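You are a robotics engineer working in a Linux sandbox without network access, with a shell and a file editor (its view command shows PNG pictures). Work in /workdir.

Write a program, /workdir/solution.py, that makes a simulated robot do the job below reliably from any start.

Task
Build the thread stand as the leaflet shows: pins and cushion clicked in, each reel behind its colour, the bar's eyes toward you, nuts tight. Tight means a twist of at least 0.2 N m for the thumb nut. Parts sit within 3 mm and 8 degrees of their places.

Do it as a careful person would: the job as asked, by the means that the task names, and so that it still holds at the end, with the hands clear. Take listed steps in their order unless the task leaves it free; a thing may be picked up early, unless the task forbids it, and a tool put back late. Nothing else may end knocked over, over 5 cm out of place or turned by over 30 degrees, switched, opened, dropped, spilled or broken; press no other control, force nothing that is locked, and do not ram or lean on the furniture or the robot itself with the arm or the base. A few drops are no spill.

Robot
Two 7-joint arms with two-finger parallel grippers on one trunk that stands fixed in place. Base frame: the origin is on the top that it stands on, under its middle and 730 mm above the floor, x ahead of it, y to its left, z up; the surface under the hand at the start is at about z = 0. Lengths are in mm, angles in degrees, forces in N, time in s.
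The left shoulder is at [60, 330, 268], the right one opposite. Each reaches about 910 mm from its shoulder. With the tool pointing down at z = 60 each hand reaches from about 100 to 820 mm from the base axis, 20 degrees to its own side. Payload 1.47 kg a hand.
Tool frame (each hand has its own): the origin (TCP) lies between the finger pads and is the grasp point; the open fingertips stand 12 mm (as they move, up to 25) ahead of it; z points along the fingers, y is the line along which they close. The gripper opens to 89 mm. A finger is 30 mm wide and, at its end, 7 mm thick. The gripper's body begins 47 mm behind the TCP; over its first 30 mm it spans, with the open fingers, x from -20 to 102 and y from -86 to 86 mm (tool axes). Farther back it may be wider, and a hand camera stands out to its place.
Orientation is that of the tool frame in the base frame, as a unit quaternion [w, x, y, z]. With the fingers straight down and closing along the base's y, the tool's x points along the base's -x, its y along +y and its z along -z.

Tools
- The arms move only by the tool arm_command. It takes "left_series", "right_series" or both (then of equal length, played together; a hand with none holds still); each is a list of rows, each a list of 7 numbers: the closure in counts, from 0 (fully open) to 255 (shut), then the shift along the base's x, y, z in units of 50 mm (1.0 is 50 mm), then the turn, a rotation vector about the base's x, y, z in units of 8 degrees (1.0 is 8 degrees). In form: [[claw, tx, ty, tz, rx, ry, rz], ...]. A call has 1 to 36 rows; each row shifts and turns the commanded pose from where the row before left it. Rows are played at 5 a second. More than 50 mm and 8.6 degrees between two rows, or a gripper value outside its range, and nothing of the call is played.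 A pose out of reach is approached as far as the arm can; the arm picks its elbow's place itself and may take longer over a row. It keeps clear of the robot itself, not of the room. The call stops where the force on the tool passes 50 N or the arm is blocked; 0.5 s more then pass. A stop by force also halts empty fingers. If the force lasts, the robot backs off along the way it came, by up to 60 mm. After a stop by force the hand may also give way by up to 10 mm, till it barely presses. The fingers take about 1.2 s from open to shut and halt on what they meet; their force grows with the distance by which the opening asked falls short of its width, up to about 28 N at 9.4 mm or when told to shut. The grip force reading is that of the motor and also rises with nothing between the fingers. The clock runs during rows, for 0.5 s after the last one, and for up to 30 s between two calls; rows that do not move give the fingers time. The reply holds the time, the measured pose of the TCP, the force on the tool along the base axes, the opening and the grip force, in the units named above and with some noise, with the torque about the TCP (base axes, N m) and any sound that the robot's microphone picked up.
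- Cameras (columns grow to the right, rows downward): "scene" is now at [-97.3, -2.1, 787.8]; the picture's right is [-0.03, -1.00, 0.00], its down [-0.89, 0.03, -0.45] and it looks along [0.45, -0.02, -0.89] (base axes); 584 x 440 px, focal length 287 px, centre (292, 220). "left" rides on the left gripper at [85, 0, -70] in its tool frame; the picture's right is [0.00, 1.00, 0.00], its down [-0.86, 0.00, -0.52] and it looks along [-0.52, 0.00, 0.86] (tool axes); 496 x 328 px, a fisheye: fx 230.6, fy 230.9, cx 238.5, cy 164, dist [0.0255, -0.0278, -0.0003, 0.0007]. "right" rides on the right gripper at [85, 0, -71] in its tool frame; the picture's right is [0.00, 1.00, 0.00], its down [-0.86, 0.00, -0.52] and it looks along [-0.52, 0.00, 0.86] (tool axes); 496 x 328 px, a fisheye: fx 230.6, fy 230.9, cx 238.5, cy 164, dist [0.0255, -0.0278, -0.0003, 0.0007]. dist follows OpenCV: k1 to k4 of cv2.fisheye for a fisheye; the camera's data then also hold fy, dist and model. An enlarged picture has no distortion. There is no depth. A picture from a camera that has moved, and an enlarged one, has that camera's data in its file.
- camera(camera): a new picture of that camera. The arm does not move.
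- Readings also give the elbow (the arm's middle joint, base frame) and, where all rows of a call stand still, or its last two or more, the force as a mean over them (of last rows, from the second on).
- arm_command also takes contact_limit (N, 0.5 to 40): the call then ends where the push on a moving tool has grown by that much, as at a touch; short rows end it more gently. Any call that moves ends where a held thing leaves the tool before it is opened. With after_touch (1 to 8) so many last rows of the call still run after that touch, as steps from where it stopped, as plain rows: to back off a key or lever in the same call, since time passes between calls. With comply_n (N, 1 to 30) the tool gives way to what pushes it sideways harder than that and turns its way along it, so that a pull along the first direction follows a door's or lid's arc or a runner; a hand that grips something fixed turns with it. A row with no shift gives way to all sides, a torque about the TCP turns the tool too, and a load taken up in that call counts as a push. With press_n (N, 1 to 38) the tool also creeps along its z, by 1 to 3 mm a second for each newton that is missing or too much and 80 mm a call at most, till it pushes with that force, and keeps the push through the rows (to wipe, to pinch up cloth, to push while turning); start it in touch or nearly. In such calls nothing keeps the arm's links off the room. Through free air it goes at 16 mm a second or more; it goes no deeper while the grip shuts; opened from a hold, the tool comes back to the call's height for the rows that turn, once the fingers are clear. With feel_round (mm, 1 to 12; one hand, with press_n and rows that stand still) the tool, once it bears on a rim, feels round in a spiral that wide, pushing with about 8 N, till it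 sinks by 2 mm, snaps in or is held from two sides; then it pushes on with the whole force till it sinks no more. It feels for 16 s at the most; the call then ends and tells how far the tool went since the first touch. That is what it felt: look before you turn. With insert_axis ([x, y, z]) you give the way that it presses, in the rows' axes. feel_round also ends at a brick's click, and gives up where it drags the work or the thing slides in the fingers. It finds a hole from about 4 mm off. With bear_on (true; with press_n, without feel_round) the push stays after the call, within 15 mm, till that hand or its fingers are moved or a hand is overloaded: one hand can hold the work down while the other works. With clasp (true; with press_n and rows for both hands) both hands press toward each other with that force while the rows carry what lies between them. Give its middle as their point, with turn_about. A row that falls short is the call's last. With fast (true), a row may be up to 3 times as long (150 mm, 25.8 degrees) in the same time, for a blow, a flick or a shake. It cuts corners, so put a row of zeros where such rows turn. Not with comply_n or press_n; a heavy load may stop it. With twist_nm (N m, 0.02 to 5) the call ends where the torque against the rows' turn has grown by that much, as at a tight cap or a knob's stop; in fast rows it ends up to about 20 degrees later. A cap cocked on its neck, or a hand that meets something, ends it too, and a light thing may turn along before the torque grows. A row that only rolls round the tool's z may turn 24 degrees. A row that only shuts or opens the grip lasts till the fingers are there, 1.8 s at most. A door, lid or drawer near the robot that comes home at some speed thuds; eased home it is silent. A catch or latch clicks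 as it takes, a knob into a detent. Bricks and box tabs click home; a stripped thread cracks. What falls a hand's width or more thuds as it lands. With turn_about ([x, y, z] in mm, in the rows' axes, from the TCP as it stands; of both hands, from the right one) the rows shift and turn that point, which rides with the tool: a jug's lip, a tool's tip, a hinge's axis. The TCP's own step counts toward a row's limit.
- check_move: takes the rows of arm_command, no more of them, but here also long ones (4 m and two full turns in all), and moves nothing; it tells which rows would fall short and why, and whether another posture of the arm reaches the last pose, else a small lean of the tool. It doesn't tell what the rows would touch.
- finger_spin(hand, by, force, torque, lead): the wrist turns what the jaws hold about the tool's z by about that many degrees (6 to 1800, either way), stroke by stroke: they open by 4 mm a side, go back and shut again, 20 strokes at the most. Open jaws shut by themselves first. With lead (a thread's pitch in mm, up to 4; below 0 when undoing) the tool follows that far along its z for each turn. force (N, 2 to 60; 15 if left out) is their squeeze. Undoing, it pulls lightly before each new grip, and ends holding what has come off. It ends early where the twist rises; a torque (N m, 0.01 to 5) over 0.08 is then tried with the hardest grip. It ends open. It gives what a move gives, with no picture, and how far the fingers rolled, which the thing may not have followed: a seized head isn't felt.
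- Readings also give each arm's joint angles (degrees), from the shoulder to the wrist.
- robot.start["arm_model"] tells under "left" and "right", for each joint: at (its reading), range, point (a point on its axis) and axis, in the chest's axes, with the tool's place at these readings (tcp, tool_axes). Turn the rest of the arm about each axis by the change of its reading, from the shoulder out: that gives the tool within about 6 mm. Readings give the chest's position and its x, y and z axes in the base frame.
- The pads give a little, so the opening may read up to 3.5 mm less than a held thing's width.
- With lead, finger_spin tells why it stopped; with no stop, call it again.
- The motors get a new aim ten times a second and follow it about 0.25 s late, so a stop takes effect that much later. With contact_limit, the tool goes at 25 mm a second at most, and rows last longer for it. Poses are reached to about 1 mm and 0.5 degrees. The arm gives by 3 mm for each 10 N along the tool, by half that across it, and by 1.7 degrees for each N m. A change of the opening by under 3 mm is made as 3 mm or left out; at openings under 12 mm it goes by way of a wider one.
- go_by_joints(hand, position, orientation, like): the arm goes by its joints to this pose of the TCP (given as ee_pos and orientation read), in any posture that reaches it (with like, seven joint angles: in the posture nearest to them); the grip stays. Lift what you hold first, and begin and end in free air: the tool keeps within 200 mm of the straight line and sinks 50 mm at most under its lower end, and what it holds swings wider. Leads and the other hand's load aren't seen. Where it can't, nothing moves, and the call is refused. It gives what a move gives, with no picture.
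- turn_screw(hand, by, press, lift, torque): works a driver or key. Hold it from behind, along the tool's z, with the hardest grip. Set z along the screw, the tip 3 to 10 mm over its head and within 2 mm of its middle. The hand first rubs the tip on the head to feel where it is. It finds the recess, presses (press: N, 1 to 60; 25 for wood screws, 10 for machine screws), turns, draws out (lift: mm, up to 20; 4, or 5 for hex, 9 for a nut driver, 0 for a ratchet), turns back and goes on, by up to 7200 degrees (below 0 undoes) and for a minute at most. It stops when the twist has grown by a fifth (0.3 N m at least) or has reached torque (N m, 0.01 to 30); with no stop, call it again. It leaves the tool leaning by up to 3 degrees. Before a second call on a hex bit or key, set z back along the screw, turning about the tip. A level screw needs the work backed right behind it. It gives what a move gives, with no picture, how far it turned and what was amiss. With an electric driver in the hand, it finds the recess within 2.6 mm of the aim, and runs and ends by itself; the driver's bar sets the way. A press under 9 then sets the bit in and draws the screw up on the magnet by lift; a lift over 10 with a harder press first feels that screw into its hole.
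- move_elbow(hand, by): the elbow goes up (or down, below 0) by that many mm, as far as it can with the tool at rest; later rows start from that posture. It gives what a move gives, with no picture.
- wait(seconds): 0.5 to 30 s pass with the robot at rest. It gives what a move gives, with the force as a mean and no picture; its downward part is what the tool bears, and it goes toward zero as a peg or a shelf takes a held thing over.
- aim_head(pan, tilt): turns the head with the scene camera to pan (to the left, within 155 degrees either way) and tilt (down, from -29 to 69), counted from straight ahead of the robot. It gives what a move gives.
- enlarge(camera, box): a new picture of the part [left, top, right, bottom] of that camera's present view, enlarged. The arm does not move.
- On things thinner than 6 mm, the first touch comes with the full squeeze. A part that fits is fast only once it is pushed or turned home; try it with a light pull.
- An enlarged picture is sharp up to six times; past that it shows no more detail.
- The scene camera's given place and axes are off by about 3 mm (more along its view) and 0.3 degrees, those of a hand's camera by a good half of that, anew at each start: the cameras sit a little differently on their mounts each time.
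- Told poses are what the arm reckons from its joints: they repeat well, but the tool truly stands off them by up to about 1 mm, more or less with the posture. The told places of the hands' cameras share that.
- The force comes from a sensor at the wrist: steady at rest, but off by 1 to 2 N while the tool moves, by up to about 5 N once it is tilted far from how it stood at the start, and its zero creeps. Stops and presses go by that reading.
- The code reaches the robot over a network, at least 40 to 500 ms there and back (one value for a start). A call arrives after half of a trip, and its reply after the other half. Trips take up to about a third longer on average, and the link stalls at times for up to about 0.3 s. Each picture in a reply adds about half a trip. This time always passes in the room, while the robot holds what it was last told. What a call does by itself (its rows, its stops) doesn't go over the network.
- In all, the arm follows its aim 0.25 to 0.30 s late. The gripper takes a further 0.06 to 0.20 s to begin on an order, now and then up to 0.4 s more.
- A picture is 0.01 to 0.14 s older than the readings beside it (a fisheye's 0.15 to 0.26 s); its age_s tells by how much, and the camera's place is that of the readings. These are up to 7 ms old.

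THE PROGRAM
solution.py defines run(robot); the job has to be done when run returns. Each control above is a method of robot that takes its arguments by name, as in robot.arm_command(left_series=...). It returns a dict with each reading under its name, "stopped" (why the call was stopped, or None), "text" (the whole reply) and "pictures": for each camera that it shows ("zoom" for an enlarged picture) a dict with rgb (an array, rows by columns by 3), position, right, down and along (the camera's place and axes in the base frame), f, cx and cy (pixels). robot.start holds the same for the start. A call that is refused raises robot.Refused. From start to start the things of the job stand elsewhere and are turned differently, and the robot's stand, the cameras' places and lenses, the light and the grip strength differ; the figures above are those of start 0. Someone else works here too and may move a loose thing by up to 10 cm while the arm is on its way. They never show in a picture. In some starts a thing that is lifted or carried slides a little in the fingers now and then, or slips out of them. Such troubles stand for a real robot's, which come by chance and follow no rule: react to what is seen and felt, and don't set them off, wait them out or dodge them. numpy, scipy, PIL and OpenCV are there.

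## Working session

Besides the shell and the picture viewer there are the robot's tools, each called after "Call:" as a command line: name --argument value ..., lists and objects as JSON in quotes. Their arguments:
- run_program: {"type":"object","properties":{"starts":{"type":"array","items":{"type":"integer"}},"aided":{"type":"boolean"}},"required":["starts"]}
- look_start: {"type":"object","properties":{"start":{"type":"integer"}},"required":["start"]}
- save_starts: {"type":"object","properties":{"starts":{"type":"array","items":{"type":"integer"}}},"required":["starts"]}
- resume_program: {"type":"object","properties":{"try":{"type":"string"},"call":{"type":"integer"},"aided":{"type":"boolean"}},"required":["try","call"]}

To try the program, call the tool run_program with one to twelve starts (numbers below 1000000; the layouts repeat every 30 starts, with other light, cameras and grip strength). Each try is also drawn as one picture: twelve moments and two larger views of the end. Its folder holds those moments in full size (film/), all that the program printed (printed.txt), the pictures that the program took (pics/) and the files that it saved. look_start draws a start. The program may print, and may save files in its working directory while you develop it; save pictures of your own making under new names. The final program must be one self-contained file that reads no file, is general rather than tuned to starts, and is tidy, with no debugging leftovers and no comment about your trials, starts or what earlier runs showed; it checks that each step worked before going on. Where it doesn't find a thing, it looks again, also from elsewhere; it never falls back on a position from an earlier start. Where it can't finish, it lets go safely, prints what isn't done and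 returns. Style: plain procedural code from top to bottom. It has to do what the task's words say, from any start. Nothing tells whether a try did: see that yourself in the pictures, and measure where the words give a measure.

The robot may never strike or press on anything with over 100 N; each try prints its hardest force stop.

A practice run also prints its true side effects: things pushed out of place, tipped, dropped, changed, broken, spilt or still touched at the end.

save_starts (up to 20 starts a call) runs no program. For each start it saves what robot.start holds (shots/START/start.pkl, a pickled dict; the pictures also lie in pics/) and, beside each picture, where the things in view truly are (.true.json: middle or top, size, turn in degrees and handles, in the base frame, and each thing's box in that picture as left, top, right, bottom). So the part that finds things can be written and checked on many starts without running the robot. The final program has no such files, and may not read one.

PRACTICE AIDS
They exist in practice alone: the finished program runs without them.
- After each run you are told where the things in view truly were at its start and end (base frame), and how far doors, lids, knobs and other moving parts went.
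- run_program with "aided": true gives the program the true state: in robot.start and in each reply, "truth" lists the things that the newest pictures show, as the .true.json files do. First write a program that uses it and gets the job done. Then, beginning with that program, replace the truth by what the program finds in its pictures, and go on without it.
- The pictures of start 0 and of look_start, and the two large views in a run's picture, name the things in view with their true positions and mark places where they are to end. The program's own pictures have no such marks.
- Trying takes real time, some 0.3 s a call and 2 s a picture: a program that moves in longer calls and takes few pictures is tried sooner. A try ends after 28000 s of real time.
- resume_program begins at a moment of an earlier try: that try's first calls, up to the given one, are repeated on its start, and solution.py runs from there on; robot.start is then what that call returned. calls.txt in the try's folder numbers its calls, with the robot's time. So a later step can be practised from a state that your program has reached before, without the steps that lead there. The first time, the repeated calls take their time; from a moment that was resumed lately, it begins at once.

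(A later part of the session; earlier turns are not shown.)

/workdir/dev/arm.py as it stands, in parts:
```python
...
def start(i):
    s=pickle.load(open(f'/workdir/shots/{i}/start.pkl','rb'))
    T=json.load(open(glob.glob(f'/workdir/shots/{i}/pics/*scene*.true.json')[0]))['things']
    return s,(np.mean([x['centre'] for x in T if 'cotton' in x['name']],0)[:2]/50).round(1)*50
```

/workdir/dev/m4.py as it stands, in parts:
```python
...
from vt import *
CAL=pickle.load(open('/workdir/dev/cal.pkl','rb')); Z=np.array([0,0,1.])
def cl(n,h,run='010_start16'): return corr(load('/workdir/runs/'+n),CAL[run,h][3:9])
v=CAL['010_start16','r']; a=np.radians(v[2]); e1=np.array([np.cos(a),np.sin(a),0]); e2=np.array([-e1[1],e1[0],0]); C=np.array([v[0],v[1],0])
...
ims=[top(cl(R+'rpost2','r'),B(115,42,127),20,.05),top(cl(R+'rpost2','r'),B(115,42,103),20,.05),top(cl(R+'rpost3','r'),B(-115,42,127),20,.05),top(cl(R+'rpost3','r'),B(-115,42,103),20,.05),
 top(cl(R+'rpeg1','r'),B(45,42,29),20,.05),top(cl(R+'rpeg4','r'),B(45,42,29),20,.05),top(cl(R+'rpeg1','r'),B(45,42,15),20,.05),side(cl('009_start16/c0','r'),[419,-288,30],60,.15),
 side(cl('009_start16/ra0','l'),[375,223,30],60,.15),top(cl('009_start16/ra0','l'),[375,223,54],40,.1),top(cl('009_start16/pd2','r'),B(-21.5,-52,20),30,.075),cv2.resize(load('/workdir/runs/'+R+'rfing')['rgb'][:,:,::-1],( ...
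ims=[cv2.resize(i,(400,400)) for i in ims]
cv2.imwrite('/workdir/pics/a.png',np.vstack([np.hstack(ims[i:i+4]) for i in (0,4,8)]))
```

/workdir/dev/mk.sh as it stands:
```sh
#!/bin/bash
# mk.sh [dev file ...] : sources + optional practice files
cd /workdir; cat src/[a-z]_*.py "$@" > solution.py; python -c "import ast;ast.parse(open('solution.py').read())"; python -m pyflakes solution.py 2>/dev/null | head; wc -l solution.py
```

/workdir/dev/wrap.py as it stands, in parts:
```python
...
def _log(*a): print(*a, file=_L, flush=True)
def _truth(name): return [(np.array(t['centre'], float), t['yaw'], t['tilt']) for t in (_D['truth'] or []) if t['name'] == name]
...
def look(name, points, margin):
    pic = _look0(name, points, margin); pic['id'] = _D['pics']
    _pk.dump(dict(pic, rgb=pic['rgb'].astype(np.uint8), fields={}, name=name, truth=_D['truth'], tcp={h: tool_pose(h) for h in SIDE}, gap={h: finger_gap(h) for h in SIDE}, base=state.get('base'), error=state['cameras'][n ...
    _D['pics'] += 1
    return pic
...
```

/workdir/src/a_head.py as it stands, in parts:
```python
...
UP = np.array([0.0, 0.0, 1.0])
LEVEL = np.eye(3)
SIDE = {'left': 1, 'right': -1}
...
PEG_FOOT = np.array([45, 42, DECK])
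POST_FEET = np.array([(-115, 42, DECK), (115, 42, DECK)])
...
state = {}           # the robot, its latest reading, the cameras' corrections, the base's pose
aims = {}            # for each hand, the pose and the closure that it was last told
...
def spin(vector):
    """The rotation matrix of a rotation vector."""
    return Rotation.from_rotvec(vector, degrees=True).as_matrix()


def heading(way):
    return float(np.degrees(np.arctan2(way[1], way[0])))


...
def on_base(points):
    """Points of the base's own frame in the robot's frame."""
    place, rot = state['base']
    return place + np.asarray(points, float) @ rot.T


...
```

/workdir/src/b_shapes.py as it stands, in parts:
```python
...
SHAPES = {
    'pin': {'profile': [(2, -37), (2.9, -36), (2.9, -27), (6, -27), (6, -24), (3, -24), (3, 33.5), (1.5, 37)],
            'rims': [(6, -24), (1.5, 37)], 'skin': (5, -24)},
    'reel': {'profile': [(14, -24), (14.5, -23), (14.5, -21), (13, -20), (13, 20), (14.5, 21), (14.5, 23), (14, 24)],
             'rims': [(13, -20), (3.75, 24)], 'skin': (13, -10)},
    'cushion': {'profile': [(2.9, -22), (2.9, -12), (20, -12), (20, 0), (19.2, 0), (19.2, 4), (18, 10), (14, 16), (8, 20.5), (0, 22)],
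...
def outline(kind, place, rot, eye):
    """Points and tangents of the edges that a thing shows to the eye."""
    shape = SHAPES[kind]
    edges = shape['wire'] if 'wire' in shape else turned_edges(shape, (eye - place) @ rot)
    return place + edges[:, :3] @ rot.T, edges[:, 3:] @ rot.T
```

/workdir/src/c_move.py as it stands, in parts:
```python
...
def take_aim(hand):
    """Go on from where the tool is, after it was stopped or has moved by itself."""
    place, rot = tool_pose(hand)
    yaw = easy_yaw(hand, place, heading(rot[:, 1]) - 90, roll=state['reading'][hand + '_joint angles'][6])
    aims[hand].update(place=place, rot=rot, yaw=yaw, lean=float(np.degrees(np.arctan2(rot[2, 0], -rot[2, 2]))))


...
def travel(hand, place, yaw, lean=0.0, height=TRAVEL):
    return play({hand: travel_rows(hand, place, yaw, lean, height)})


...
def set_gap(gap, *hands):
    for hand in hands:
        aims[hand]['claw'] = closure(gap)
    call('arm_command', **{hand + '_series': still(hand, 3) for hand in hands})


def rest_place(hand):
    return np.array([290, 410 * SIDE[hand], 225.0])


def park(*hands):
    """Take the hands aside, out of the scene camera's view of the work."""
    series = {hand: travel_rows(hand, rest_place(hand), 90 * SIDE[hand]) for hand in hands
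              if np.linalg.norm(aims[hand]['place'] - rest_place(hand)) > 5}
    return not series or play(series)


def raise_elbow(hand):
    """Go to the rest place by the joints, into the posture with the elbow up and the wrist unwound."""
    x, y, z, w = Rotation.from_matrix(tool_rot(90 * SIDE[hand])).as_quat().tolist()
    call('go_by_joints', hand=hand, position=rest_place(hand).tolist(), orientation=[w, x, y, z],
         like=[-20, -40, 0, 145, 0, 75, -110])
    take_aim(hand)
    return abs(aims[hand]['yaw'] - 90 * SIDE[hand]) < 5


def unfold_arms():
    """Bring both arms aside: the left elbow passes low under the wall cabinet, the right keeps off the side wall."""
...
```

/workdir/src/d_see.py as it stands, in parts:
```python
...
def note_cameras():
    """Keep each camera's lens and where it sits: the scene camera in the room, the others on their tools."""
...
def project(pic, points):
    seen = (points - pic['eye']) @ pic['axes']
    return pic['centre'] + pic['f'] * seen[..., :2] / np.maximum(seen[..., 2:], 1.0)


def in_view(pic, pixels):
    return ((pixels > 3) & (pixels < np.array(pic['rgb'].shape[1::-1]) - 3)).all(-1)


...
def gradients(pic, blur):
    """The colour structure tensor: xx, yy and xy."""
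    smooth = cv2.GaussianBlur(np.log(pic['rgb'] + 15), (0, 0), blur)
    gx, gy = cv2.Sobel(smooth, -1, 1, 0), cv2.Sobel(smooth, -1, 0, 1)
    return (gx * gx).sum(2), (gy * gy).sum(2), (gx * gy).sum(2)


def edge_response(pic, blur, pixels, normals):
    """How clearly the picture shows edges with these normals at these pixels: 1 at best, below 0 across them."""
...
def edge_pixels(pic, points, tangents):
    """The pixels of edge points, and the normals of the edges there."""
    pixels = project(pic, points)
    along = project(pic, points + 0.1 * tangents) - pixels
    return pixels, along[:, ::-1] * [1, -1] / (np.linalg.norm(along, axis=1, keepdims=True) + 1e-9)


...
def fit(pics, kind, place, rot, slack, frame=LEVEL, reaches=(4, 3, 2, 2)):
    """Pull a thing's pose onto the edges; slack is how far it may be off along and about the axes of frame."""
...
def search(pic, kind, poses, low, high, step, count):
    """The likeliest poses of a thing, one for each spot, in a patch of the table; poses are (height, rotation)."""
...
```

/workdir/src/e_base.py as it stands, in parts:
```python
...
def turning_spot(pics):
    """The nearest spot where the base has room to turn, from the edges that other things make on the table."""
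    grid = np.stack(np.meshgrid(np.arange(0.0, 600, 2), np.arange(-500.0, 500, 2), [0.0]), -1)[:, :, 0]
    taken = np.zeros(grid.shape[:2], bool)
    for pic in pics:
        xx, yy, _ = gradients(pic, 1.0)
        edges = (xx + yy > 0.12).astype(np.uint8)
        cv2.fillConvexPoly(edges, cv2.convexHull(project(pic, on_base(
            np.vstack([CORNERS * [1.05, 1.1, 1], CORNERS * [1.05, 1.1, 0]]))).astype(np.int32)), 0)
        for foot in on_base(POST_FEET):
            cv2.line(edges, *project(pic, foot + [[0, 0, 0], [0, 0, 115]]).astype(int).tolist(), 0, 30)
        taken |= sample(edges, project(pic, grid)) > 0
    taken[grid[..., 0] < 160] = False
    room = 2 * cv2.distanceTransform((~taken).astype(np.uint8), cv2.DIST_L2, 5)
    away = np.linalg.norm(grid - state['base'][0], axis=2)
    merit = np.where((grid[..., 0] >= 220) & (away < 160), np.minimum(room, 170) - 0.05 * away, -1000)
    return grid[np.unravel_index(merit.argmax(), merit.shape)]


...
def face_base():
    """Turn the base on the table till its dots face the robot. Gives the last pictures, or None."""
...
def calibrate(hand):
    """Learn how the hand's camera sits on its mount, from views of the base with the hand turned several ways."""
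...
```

```bash
cd /workdir; cat > dev/dv.py <<'E'
import sys,pickle,glob,time,numpy as np,cv2
for _f in sorted(glob.glob('/workdir/src/[a-z]_*.py')): exec(compile(open(_f).read(),_f,'exec'))
np.set_printoptions(precision=2,suppress=True,linewidth=170)
def conv(raw,c=None):
    A=np.array([raw['right'],raw['down'],raw['along']],float).T; e=np.array(raw['position'],float)
    if c is not None: e=e+A@c[:3]; A=A@spin(c[3:6])
    return dict(rgb=raw['rgb'].astype(np.float32),eye=e,axes=A,f=raw['f'],centre=np.array([raw['cx'],raw['cy']],float),fields={},tcp=raw.get('tcp'))
def load(n,c=None):
    p=pickle.load(open('/workdir/runs/'+n+'.pkl','rb'))
    if 'eye' not in p: return conv(p,c)
    p['rgb']=p['rgb'].astype(np.float32); return p
def truth(pic,name): return [(np.array(t['centre'],float),t['yaw'],t['tilt']) for t in (pic['truth'] or []) if t['name']==name]
def draw(pic,items,scale=2,crop=True):
    im=cv2.resize(pic['rgb'][:,:,::-1].astype(np.uint8),None,fx=scale,fy=scale,interpolation=cv2.INTER_CUBIC); U=[]
    for t in items:
        u=project(pic,outline(t['kind'],t['place'],t['rot'],pic['eye'])[0])*scale; U.append(u)
        for a in u: cv2.circle(im,(int(a[0]),int(a[1])),1 if crop else 0,(255,255,0),-1)
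    if crop and U:
        U=np.vstack(U); c=(U.min(0)+U.max(0))/2; w=min((U.max(0)-U.min(0)).max()/2*1.15+8,700)
        im=cv2.getRectSubPix(im,(int(2*w),int(2*w)),(int(c[0]),int(c[1])))
    return im
def mont(ims,name='o',cols=4,cell=450,texts=None):
    out=[]
    for i,im in enumerate(ims):
        s=cell/max(im.shape[:2]); im=cv2.resize(im,None,fx=s,fy=s,interpolation=cv2.INTER_AREA if s<1 else cv2.INTER_CUBIC)
        if texts: cv2.putText(im,texts[i],(3,13),0,0.45,(0,255,255),1)
        out.append(im)
    rows=[]
    for i in range(0,len(out),cols):
        H=max(m.shape[0] for m in out[i:i+cols]); row=np.zeros((H,cols*cell,3),np.uint8)
        for j,m in enumerate(out[i:i+cols]): row[:m.shape[0],j*cell:j*cell+m.shape[1]]=m
        rows.append(row)
    cv2.imwrite('/workdir/pics/'+name+'.png',np.vstack(rows))
E
cat > /tmp/a.py <<'E'
exec(open('/workdir/dev/dv.py').read())
pics=[load(f'015_start7/p00{i}') for i in range(3)]
ims=[draw(p,[],1) for p in pics]
for p in pics:
    xx,yy,_=gradients(p,1.0); e=xx+yy; print(p['rgb'].shape,np.percentile(e,[35,50,80,90]))
    ims.append(np.dstack([(e>0.12),(e>0.3),(e>0.6)]).astype(np.uint8)*255)
mont(ims,cols=3,cell=584)
E
python /tmp/a.py
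```

```text
(440, 584, 3) [0.   0.01 0.11 0.8 ]
(440, 584, 3) [0.   0.01 0.2  1.36]
(440, 584, 3) [0.   0.01 0.11 0.65]
```

View /workdir/pics/o.png

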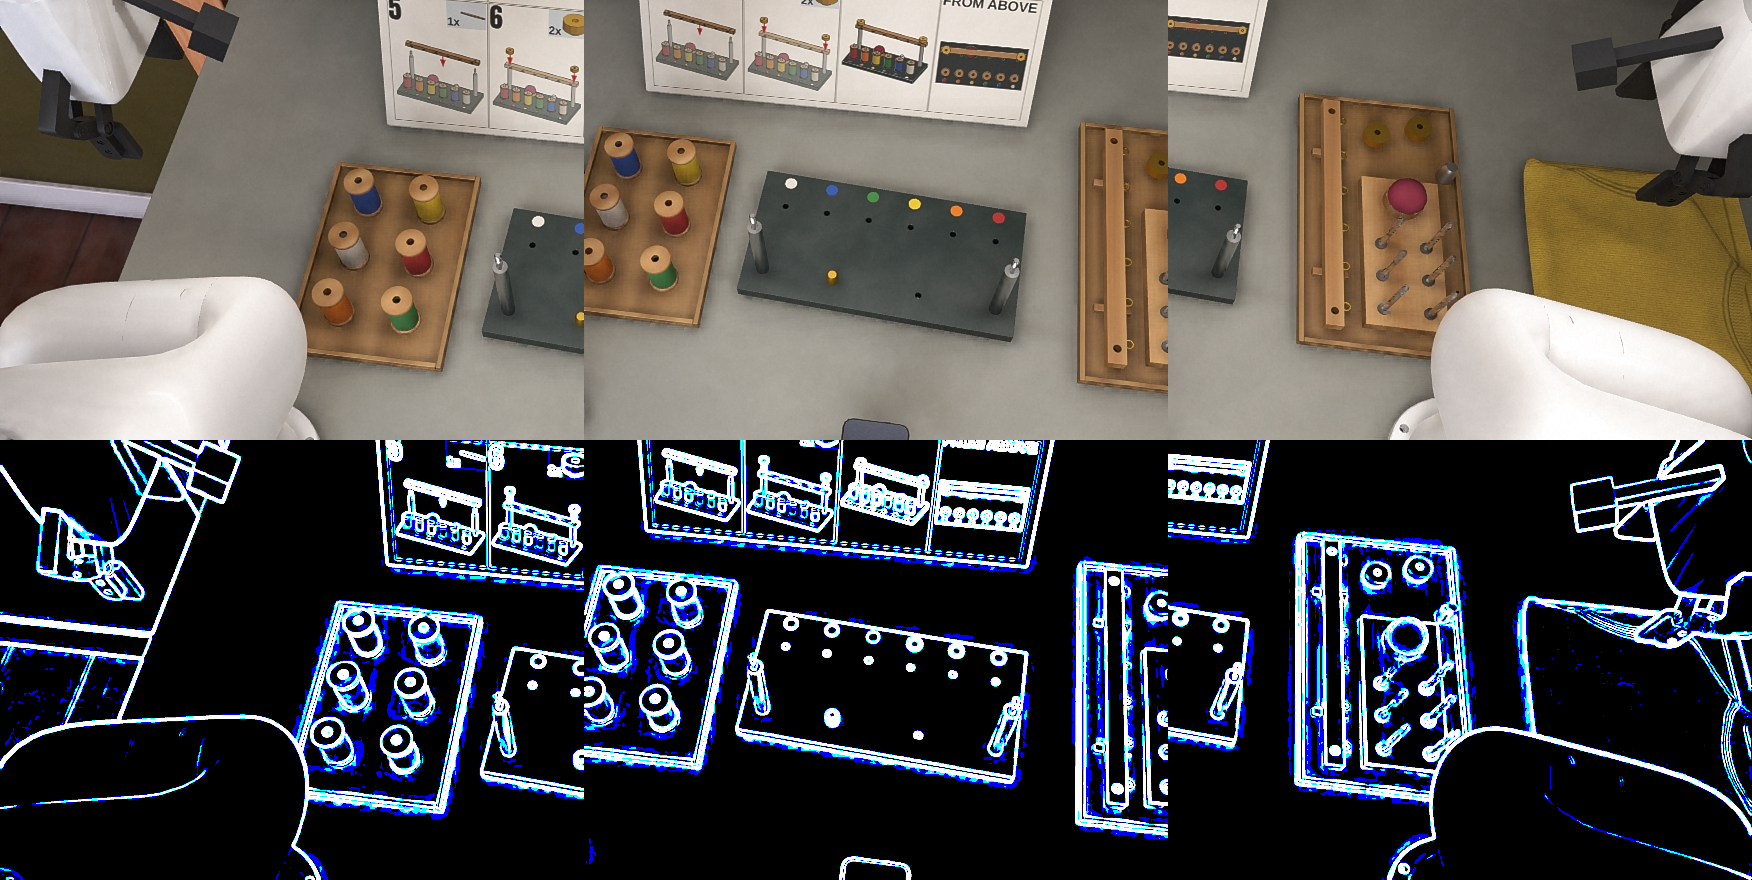

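```bash
cd /workdir; cat shots/*/pics/*.true.json | python -c "
import sys,re,collections
s=sys.stdin.read()
import json
d=json.JSONDecoder(); i=0; seen=collections.defaultdict(set)
while i<len(s):
    o,i=d.raw_decode(s,i)
    while i<len(s) and s[i].isspace(): i+=1
    for t in o['things']:
        if t['name'] in('thumb nut','thimble','guide bar'): seen[t['name']].add((tuple(t['size']),t['tilt'],tuple(t['foot_top_z'])))
print(dict(seen))
"
sed -i 's/edges = (xx + yy > 0.12).astype(np.uint8)/edges = (xx + yy > 0.5).astype(np.uint8)/' src/e_base.py
sed -i 's/np.array(\[290, 410 \* SIDE\[hand\], 225.0\])/np.array([330, 365 * SIDE[hand], 230.0])/; s/like=\[-20, -40, 0, 145, 0, 75, -110\]/like=[-7, -35, 0, 140, 0, 75, -100]/' src/c_move.py
cat > dev/x1.py <<'E'
def run(robot):
    state.update(robot=robot, reading=robot.start)
    for hand in SIDE:
        aims[hand] = {'claw': 0.0}
        take_aim(hand)
    note_cameras()
    _log('elbows', unfold_arms())
    pics = face_base()
    def rep(): _log('base', state['base'][0], round(heading(state['base'][1][:, 0]),2), _truth('thread stand base'))
    rep()
    for hand in SIDE:
        _log('cal', calibrate(hand), state['cameras'][hand]['error'].round(2).tolist()); rep()
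    def views(hand, p, top, rad):
        for yaw, up in ((60, 45), (170, 45), (240, 80)):
            travel(hand, np.array([p[0], p[1], top + up]), SIDE[hand] * yaw, height=180); look(hand, p, rad)
    set_gap(50, *SIDE)
    T = robot.start['truth']; g = lambda n, k=0: np.array([t for t in T if t['name'] == n][k]['centre'], float)
    views('left', g('cotton reel'), 54, 40); park('left')
    views('right', g('reel pin', 2), 82, 50); views('right', g('pin cushion'), 82, 40); views('right', g('thimble'), 45, 30)
    views('right', g('guide bar') + [111, -50, -5], 45, 45)
    views('right', on_base(POST_FEET[1] + 90 * UP), 127, 35); views('right', on_base(PEG_FOOT + 5 * UP), 110, 25)
    for yaw, dx in ((-180, -60), (-180, 50)):
        travel('right', g('guide bar') + [dx, 0, 120], yaw); look('right', g('guide bar') + [[-130, 0, 0], [130, 0, 0]], 25)
    park('right')
E
dev/mk.sh dev/x1.py dev/wrap.py
```

```text
{'thimble': {((18.0, 18.0, 22.0), 0, (0.0, 22.0)), ((18.0, 18.0, 22.0), 0, (6.0, 28.0)), ((18.0, 18.0, 22.0), 90, (-2.0, 20.0)), ((18.0, 18.0, 22.0), 90, (-4.0, 21.0))}, 'guide bar': {((260.0, 26.0, 12.0), 0, (14.0, 26.0)), ((260.0, 26.0, 12.0), 1, (12.0, 27.0))}}
617 solution.py
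```

Call:
run_program --starts '[15]' --aided true

```text
start 15: the program ran to its end; ended at 249 s after 98 calls; force stops 0; side effects: none; picture: runs/016_start15/film.png
truly, at the start (base frame, mm): thread stand base middle [283.0, -3.0, 64.0], turned 94.0 degrees; cotton reel middle [275.0, 223.0, 30.0], turned 0.0 degrees; cotton reel middle [215.0, 287.0, 30.0], turned 0.0 degrees; cotton reel middle [335.0, 223.0, 30.0], turned 0.0 degrees; cotton reel middle [215.0, 223.0, 30.0], turned 0.0 degrees; cotton reel middle [335.0, 287.0, 30.0], turned 0.0 degrees; cotton reel middle [275.0, 287.0, 30.0], turned 0.0 degrees; thimble middle [324.0, -401.0, 11.0], turned 119.0 degrees; guide bar middle [305.0, -220.0, 20.0], turned 0.0 degrees; reel pin middle [200.0, -265.0, 45.0], turned 0.0 degrees; reel pin middle [200.0, -310.0, 45.0], turned 0.0 degrees; reel pin middle [235.0, -265.0, 45.0], turned 0.0 degrees; reel pin middle [235.0, -310.0, 45.0], turned 0.0 degrees; reel pin middle [270.0, -265.0, 45.0], turned 0.0 degrees; reel pin middle [270.0, -310.0, 45.0], turned 0.0 degrees; pin cushion middle [319.0, -288.0, 30.0], turned 0.0 degrees
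truly, at the end (base frame, mm): thread stand base middle [276.0, -14.0, 64.0], turned -94.0 degrees; cotton reel middle [275.0, 223.0, 30.0], turned 0.0 degrees; cotton reel middle [215.0, 287.0, 30.0], turned 0.0 degrees; cotton reel middle [335.0, 223.0, 30.0], turned 0.0 degrees; cotton reel middle [215.0, 223.0, 30.0], turned 0.0 degrees; cotton reel middle [335.0, 287.0, 30.0], turned 0.0 degrees; cotton reel middle [275.0, 287.0, 30.0], turned 0.0 degrees; thimble middle [324.0, -401.0, 11.0], turned 119.0 degrees; guide bar middle [305.0, -220.0, 20.0], turned 0.0 degrees; reel pin middle [200.0, -265.0, 45.0], turned 0.0 degrees; reel pin middle [200.0, -310.0, 45.0], turned 0.0 degrees; reel pin middle [235.0, -265.0, 45.0], turned 0.0 degrees; reel pin middle [235.0, -310.0, 45.0], turned 0.0 degrees; reel pin middle [270.0, -265.0, 45.0], turned 0.0 degrees; reel pin middle [270.0, -310.0, 45.0], turned 0.0 degrees; pin cushion middle [319.0, -288.0, 30.0], turned 0.0 degrees
```

```bash
cd /workdir; cut -c1-260 runs/016_start15/log.txt | grep -v 'views\|enl' | head -70
```

```text
  1    1.8 arm unfold_arms | l [319.5   8.2 240.1] d[-0.4 -0.1  0.1] y-0 g88.8 F[ 0.  -0.1  0.1] J3 22 J7 -133 E[ 39 318 565]  
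  2    5.9 arm unfold_arms | l [329.9 365.3 229.4] d[-0.1  0.3 -0.6] y-0 g88.8 F[ 0.1 -0.3  0.1] J3 -24 J7 -170 E[-93 415 509]  
  3    8.3 go_ raise_elbow<unfold_arms | l [329.4 364.9 229.8] d[-0.6 -0.1 -0.2] y90 g88.8 F[0.1 0.  0.1] J3 -7 J7 -92 E[-94 339 523]  
  4   11.6 go_ raise_elbow<unfold_arms | r [ 329.8 -364.6  229.9] d[-158.4  -12.6  -55.9] y-90 g88.8 F[ 0.1 -0.3  0. ] J3 -8 J7 -92 E[ -94 -342  523]  
elbows True
  8   18.0 arm slide_base<face_base | l [237.  106.1 170.7] d[-0.6 -0.4  0.4] y4 g45.2 F[ 0.1 -0.3  0. ] J3 7 J7 -129 E[-32 409 540] | r [ 254.2 -123.2  170.5] d[ 0.1 -0.3  0.2] y-176 g44.8 F[ 0.  -0.1  0. ] J3 44 J7 14 E[-130 -290  494]  
  9   22.1 arm slide_base<face_base | l [237.3 106.8  95.7] d[-0.3  0.3  0.4] y4 g45.2 F[0.  0.  0.3] J3 8 J7 -128 E[  5 374 557] | r [ 254.4 -123.3   95.2] d[ 0.3 -0.4 -0.1] y-176 g44.8 F[ 0.2 -0.3  0.1] J3 55 J7 13 E[ -91 -278  520]  
 10   24.1 arm set_gap<slide_base<face_base | l [236.9 108.8  95.3] d[-0.7  2.3  0. ] y4 g12.8 F[-0.6  5.4  2. ] J3 8 J7 -128 E[  4 374 557] | r [ 254.6 -120.7   95.7] d[0.5 2.2 0.4] y-176 g12.8 F[-0.3  6.9  0. ] J3 56 J7 13 E[ -90 -279  520]  
 11   30.0 arm slide_base<face_base | l [160.5 -47.4  94.8] d[-0.1  4.7  2.8] y92 g12.8 F[-1.5 14.  12. ] J3 40 J7 -15 E[ 64 286 562] | r [391.  -51.3  94.2] d[ 0.6 -7.5  2.2] y-89 g12.8 F[ -5.  -15.4  11.7] J3 57 J7 -40 E[ 150 -311  551]  
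 12   32.8 arm set_gap<slide_base<face_base | l [160.5 -47.4  94.7] d[ 0.   0.  -0.1] y92 g44.8 F[ 0.  -0.1  0.1] J3 40 J7 -15 E[ 64 286 562] | r [391.  -51.3  94.2] d[0. 0. 0.] y-88 g44.8 F[ 0.  -0.1  0. ] J3 57 J7 -40 E[ 150 -311  551]  
 13   37.0 arm park<slide_base<face_base | l [329.4 360.2 227.5] d[-0.6 -4.8 -2.5] y90 g44.8 F[-0.1  0.  -0.1] J3 -20 J7 -83 E[-94 394 515] | r [ 329.2 -357.8  228.2] d[-0.8  7.2 -1.8] y-90 g44.8 F[ 0.1  0.  -0.1] J3 13 J7 -107 E[ -82 -257  519]  
 14   38.7 arm park<table_pictures<face_base | l [330.3 365.1 229.9] d[ 0.3  0.1 -0.1] y90 g44.8 F[ 0.1 -0.3  0.2] J3 -20 J7 -84 E[-95 394 514] | r [ 330.4 -365.7  230.2] d[ 0.4 -0.7  0.2] y-90 g44.8 F[0.4 0.  0.3] J3 14 J7 -107 E[ -79 -255  520]  
 18   47.1 arm slide_base<face_base | l [395.8 -61.6 170.8] d[-0.  -0.  -0.1] y88 g44.8 F[ 0.4 -0.1 -0.1] J3 11 J7 -41 E[141 252 544] | r [165.3 -53.  171.3] d[-0.7 -0.2  0.4] y88 g44.8 F[ 0.1 -0.3  0. ] J3 58 J7 101 E[-197 -181  252]  
 19   51.2 arm slide_base<face_base | l [395.9 -61.8  95.6] d[ 0.1 -0.2 -0.3] y88 g44.8 F[ 0.4 -0.2  0.1] J3 11 J7 -39 E[165 232 529] | r [166.  -52.6  96.6] d[-0.   0.2  0.7] y88 g44.8 F[-0.1 -0.2  0.1] J3 74 J7 105 E[-215 -216  253]  
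 20   53.3 arm set_gap<slide_base<face_base | l [392.2 -62.   94.9] d[-3.6 -0.4 -1. ] y88 g12.8 F[-5.4  0.4  0.7] J3 11 J7 -39 E[164 232 529] | r [163.3 -52.2  96.3] d[-2.7  0.6  0.4] y88 g12.8 F[-8.3 -2.   1.6] J3 73 J7 105 E[-215 -217  254]  
 21   60.1 arm slide_base<face_base | l [323.3  97.9  94.4] d[ 5.3 -1.1  2.4] y180 g12.8 F[9.2 1.2 1.8] J3 5 J7 41 E[ 59 325 566] | r [ 315.  -130.9   95.5] d[-3.   0.1  3.5] y-180 g12.8 F[-11.8  -2.7  12.2] J3 50 J7 19 E[  -5 -279  554]  
 22   62.4 arm set_gap<slide_base<face_base | l [323.3  97.9  94.3] d[ 0.   0.  -0.1] y180 g44.8 F[0.3 0.  0. ] J3 5 J7 41 E[ 59 325 566] | r [ 315.  -130.9   95.5] d[0. 0. 0.] y-180 g44.8 F[ 0.  -0.3 -0.2] J3 50 J7 19 E[  -5 -279  554]  
 23   66.9 arm park<slide_base<face_base | l [324.7 365.8 227.4] d[-5.3  0.8 -2.6] y90 g44.8 F[ 0.2 -0.2  0. ] J3 -35 J7 -69 E[-87 480 479] | r [ 333.3 -365.1  226.5] d[ 3.3 -0.1 -3.5] y-90 g44.8 F[ 0.   0.  -0.2] J3 -9 J7 -92 E[ -88 -345  526]  
 24   68.6 arm park<table_pictures<face_base | l [330.2 364.8 230. ] d[ 0.2 -0.2  0. ] y90 g44.8 F[ 0.  -0.2  0. ] J3 -36 J7 -70 E[-80 480 484]  
base [281.6 -16.1   2.5] -94.15 [(array([276., -14.,  64.]), -94.0, 0)]
 28   74.3 arm travel<calibrate | l [291.2 -18.  202.4] d[-0.3 -1.2 -0.1] y6 g44.8 F[ 0.  -0.1  0. ] J3 -30 J7 -113 E[ 86 333 565]  
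 30   76.8 arm travel<calibrate | l [256.1 -14.2  87.8] d[-0.5  0.1  0.3] y-4 g44.8 F[0.2 0.1 0.1] J3 -29 J7 -124 E[ 86 284 561]  
 32   81.6 arm travel<calibrate | l [235.5 -33.1 187.4] d[ 0.3 -0.3 -0.1] y86 g44.8 F[ 0.5 -0.2  0. ] J3 -16 J7 -27 E[ 74 335 565]  
 34   86.1 arm travel<calibrate | l [192.3  -9.6 187.8] d[ 0.5 -0.   0.3] y176 g44.8 F[0.1 0.  0.1] J3 -7 J7 66 E[ 56 370 563]  
 36   90.1 arm travel<calibrate | l [238.4   6.8 187.4] d[ 0.3 -0.3 -0.1] y-114 g44.8 F[ 0.2 -0.1  0. ] J3 0 J7 127 E[ 43 360 564]  
 38   96.5 arm park<calibrate | l [330.5 366.  229.9] d[ 0.5  1.  -0.1] y90 g44.8 F[ 0.3 -0.1 -0.1] J3 -49 J7 -48 E[-13 596 381]  
cal True [0.92, 2.08, -3.12, -0.1, -0.21, -0.21]
base [275.6 -13.4   0. ] -94.23 [(array([276., -14.,  64.]), -94.0, 0)]
 39  100.2 arm travel<calibrate | r [285.9 -13.5 200.3] d[0.3 0.7 0.3] y-14 g44.8 F[ 0.  -0.3  0. ] J3 15 J7 -115 E[  34 -333  565]  
 41  102.7 arm travel<calibrate | r [251.  -10.6  85.4] d[0.4 1.  0.4] y-4 g44.8 F[ 0.2 -0.3 -0.1] J3 18 J7 -118 E[  71 -299  564]  
 43  107.5 arm travel<calibrate | r [233.    9.6 185.9] d[ 0.8 -0.2  0.9] y-94 g44.8 F[ 0.1 -0.5  0.1] J3 30 J7 -31 E[  14 -328  562]  
 45  112.0 arm travel<calibrate | r [186.   -7.2 185.6] d[ 0.2 -0.4  0.6] y176 g44.8 F[ 0.2 -0.4 -0.1] J3 45 J7 52 E[ -61 -334  540]  
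 47  115.9 arm travel<calibrate | r [228.9 -29.8 185.1] d[-0.3  0.3  0.1] y106 g44.8 F[ 0.4 -0.2  0.2] J3 53 J7 107 E[ -91 -293  522]  
 49  122.5 arm park<calibrate | r [ 329.5 -366.   229.7] d[-0.5 -1.  -0.3] y-90 g44.8 F[ 0.  -0.1 -0.1] J3 -27 J7 -78 E[ -92 -428  505]  
cal True [-1.64, -0.73, 2.21, -0.13, 0.21, -0.17]
base [275.8 -13.3   0. ] -93.9 [(array([276., -14.,  64.]), -94.0, 0)]
 50  124.3 arm set_gap | l [330.5 365.8 229.8] d[ 0.5  0.8 -0.2] y90 g49.6 F[ 0.4 -0.1  0. ] J3 -49 J7 -49 E[-13 595 381] | r [ 329.5 -366.   229.6] d[-0.5 -1.  -0.4] y-90 g49.6 F[ 0.1  0.1 -0.2] J3 -27 J7 -78 E[ -92 -428  505]  
 57  143.6 arm park | l [330.8 367.  229.5] d[ 0.8  2.  -0.5] y90 g49.6 F[ 0.3 -0.1  0.1] J3 -49 J7 -46 E[  0 605 364]  
 94  242.1 arm travel | r [ 246.2 -220.3  141.3] d[ 1.2 -0.3  1.3] y-180 g49.6 F[ 0.3 -0.2  0.2] J3 3 J7 28 E[-114 -418  493]  
 96  244.8 arm travel | r [ 356.7 -220.1  142. ] d[ 1.7 -0.1  2. ] y-180 g49.6 F[ 0.2 -0.2  0. ] J3 -3 J7 22 E[   0 -360  558]  
 98  249.2 arm park | r [ 332.  -365.3  231.2] d[ 2.  -0.3  1.2] y-90 g49.6 F[ 0.1 -0.1  0.1] J3 -32 J7 -73 E[ -86 -459  493]  
real 212.65193629264832 cpu 5.593325478
```

```bash
cd /workdir; cat > /tmp/a.py <<'E'
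exec(open('/workdir/dev/dv.py').read())
P=lambda a:[load(f'016_start15/p{i:03d}') for i in range(a,a+3)]
state['base']=P(34)[0]['base']
ims=[];tx=[]
for kind,a,p in (('reel',19,[275,223,30]),('pin',22,[235,-265,45]),('cushion',25,[319,-288,30]),('thimble',28,[324,-401,11]),('nut',31,[416,-268,17]),('post',34,on_base(POST_FEET[1])),('peg',37,on_base(PEG_FOOT))):
    pics=P(a); p=np.array(p,float)
    g=search(pics[0],kind,[(p[2],LEVEL)],p[:2]-12,p[:2]+12,1,1)[0]
    f=fit(pics,kind,*g,[2,2,3,0,0,0],reaches=(10,8,5,3,2)); print(kind,f['place'],f['place']-p,round(f['score'],2),[(fit([q],kind,f['place'],LEVEL,[2,2,5,0,0,0])['place']-f['place']).round(1).tolist() for q in pics])
    for q in pics[:2] if kind not in('nut','post') else pics[1:]: ims.append(draw(q,[f],3)); tx.append(kind)
pics=[load('016_start15/p040'),load('016_start15/p041')]
f=fit(pics,'bar',np.array([305,-215.5,20]),LEVEL,[3,3,3,1,1,1],reaches=(10,8,5,3,2)); print(f)
for q in pics: ims.append(draw(q,[f],3)); tx.append('bar')
mont(ims,cols=4,cell=480,texts=tx)
E
python /tmp/a.py
```

```text
reel [275.01 223.45  29.8 ] [ 0.01  0.45 -0.2 ] 0.59 [[0.2, 0.2, -0.1], [-1.0, -0.0, -1.8], [-0.4, -0.4, -1.1]]
pin [ 234.62 -265.01   43.86] [-0.38 -0.01 -1.14] 0.79 [[0.4, -0.6, -0.8], [-0.8, -0.1, -1.5], [-0.1, 0.1, -0.3]]
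cushion [ 318.78 -288.13   30.67] [-0.22 -0.13  0.67] 0.58 [[0.2, -0.6, -1.1], [-0.7, -0.1, -0.7], [-0.2, 0.7, -1.5]]
thimble [ 323.53 -401.34    9.34] [-0.47 -0.34 -1.66] 0.54 [[-1.0, 1.7, 2.8], [0.3, 0.0, 0.6], [0.9, -1.4, 3.6]]
nut [ 414.6  -265.14   14.64] [-1.4   2.86 -2.36] 0.76 [[1.0, -1.3, -2.9], [-1.2, -0.0, -2.1], [-0.6, 1.2, -2.9]]
post [ 309.36 -131.24   13.52] [-0.52 -0.34 -1.48] 0.83 [[-0.1, 0.2, 0.4], [-0.3, -0.0, -0.4], [0.1, -0.2, 0.1]]
peg [314.53 -61.63  14.01] [-0.11 -0.56 -0.99] 0.73 [[0.4, -0.3, -1.4], [-0.8, -0.2, -1.5], [-0.6, 0.9, -3.3]]
{'kind': 'bar', 'place': array([ 304.73, -215.07,   21.32]), 'rot': array([[ 1.  , -0.01, -0.01],
       [ 0.  ,  0.98, -0.17],
       [ 0.02,  0.17,  0.98]]), 'score': 0.702103163473618}
```

View /workdir/pics/o.png

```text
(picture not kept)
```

```bash
cd /workdir; cat > dev/tune.py <<'E'
exec(open('/workdir/dev/dv.py').read())
cal=pickle.load(open('/workdir/dev/cal.pkl','rb')); cr=cal['010_start16','r'][3:9]; cl=cal['010_start16','l'][3:9]
def up(p): p['eye']=p['eye']+[0,0,1.0]; return p
P=lambda a:[up(load(f'016_start15/p{i:03d}')) for i in range(a,a+3)]
O=lambda n,c=cr: up(load(n,c))
state['base']=load('016_start15/p034')['base']
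def reel(v):
    R,r,t,c,h,c2=v
    return {'profile':[(R-c,-24),(R,-24+c2),(R,-24+t-c2),(R-c,-24+t),(r,-24+t),(r,24-t),(R-c,24-t),(R,24-t+c2),(R,24-c2),(R-c,24)],'rims':[(r,-24+t),(h,24)]}
def pin(v):
    R,r,zc,zt,rt=v
    return {'profile':[(2,-37),(2.9,-36),(2.9,-26),(R,-26),(R,zc),(r,zc),(r,zt),(rt,37)],'rims':[(R,zc),(rt,37)]}
def cushion(v):
    R,z0,z1,r,r2,z2,r3,z3,r4=v
    return {'profile':[(2.9,-22),(2.9,z0),(R,z0),(R,z1),(r,z1),(r2,z2),(r3,z3),(r4,22)],'rims':[(r,z1)]}
def thimble(v):
    R,z1,r1,r2,z2,r3,z3,rt=v
    return {'profile':[(R,-11),(R,z1),(r1,z1+1),(r2,z2),(r3,z3),(rt,11)],'rims':[(rt,11)]}
def nut(v):
    R,z0,z1,h=v
    return {'profile':[(6,-8),(6,z0),(R,z0),(R,z1)],'rims':[(R,z1),(h,z1)]}
def post(v):
    R,zs,r,zt,rt=v
    return {'profile':[(R,0),(R,zs),(r,zs),(r,zt),(rt,111)],'rims':[(R,zs),(rt,111)]}
def peg(v):
    R,r1,z1,rt,zt=v
    return {'profile':[(R,0),(r1,z1),(rt,zt)],'rims':[(rt,zt)]}
J={'reel':(reel,[14.4,12.7,4.5,1,3.75,1],[(q,[275,223.3,30]) for q in P(19)]+[(O('009_start16/ra0',cl),[375,223,30]),(O('009_start16/rb0',cl),[375.5,224.5,30]),(O('009_start16/rb2',cl),[435.5,224,30])]),
'pin':(pin,[6,3,-24,33.5,1.5],[(q,[235,-265,45]) for q in P(22)]+[(O('007_start16/p0'),[300,-265,45]),(O('007_start16/p1'),[300,-265,45])]),
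'cushion':(cushion,[20,-11,0.5,19.2,19,5,16.5,14,10],[(q,[319,-288,30]) for q in P(25)]+[(O('009_start16/c0'),[419.5,-288,30])]),
'thimble':(thimble,[9,-9,8.6,8,5,7.3,8,5.4],[(q,[323.6,-401.3,11]) for q in P(28)]+[(O('011_start16/t0'),[391,-390,11]),(O('011_start16/t1'),[390.5,-391.5,149])]),
'nut':(nut,[13.1,-3,7,3.2],[(q,[414.6,-265.1,14]) for q in P(31)]+[(O('011_start16/n00'),[512,-264,14])]),
'post':(post,[6.5,89,3,109,2],[(q,on_base(POST_FEET[1])+[-.5,-.3,1]) for q in P(34)]),
'peg':(peg,[6,5.7,11,4,14],[(q,on_base(PEG_FOOT)+[0,-.5,1]) for q in P(37)])}
ims=[]
for kind in sys.argv[1:]:
    fn,v,obs=J[kind]; v=np.array(v,float); obs=[[q,np.array(p,float)] for q,p in obs]
    def sc(v,blur):
        SHAPES[kind]=fn(v); s=0
        for q,p in obs:
            px,n=edge_pixels(q,*outline(kind,p,LEVEL,q['eye'])); r=np.clip(edge_response(q,blur,px,n),0,1)[in_view(q,px)]; s+=r.mean()
        return s/len(obs)
    for it,(st,blur) in enumerate([(.4,3),(.3,2),(.2,2),(.15,1.5),(.1,1),(.1,1),(.05,1)]):
        SHAPES[kind]=fn(v)
        for o in obs: o[1]=fit([o[0]],kind,o[1],LEVEL,[2,2,0,0,0,0],reaches=(8,5,3) if it<2 else (3,2))['place']
        for k in range(len(v)):
            c=[v+np.eye(len(v))[k]*st*d for d in (0,-1,1,-2,2)]; v=c[int(np.argmax([sc(x,blur) for x in c]))]
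    print(kind,v,round(sc(v,1),2)); print('   ',[o[1][:2].round(1).tolist() for o in obs],'dz',[round(fit([q],kind,p,LEVEL,[3,3,5,0,0,0])['place'][2]-p[2],1).item() for q,p in obs])
    for q,p in (obs[1],obs[-1]): ims.append(draw(q,[dict(kind=kind,place=p,rot=LEVEL)],3))
mont(ims,cols=5,cell=380)
E
time python dev/tune.py reel pin cushion thimble nut post peg
```

```text
reel [14.55 13.    5.2   0.9   3.75  1.15] 0.71
    [[275.8, 224.4], [274.6, 223.3], [274.7, 223.1], [376.1, 223.4], [376.6, 224.8], [436.6, 223.9]] dz [-0.0, -0.4, -0.2, -0.8, 0.2, 0.1]
pin [  6.05   3.   -23.15  33.7    1.5 ] 0.71
    [[234.6, -265.0], [235.0, -264.9], [234.7, -265.2], [300.5, -264.8], [300.8, -264.8]] dz [-0.2, -0.8, 0.2, 0.2, 0.4]
cushion [ 20.05 -12.25   1.15  18.95  19.2    7.4   16.25  13.8   11.  ] 0.69
    [[318.7, -288.4], [318.3, -288.2], [318.8, -287.8], [420.5, -287.9]] dz [-0.2, -0.2, -0.3, 1.5]
thimble [ 9.5  -8.9   8.95  8.2   6.85  8.2   7.2   5.55] 0.64
    [[323.2, -400.9], [323.8, -401.3], [323.7, -401.5], [392.5, -391.3], [392.0, -392.9]] dz [-0.4, -1.0, -0.7, 0.4, 0.7]
nut [13.25 -2.95  7.    3.25] 0.74
    [[414.5, -265.0], [414.8, -265.0], [414.7, -265.4], [512.5, -264.1]] dz [-0.8, -0.0, -0.2, -0.2]
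post [  6.5  88.9   3.  109.2   2.1] 0.74
    [[309.3, -131.1], [309.6, -131.2], [309.6, -131.6]] dz [-0.1, -0.7, -0.7]
peg [ 5.95  6.    9.55  4.05 13.9 ] 0.83
    [[314.5, -61.3], [314.6, -61.6], [314.6, -61.8]] dz [0.3, -0.4, -0.3]
real	0m11.605s
user	0m10.974s
sys	0m0.703s
```

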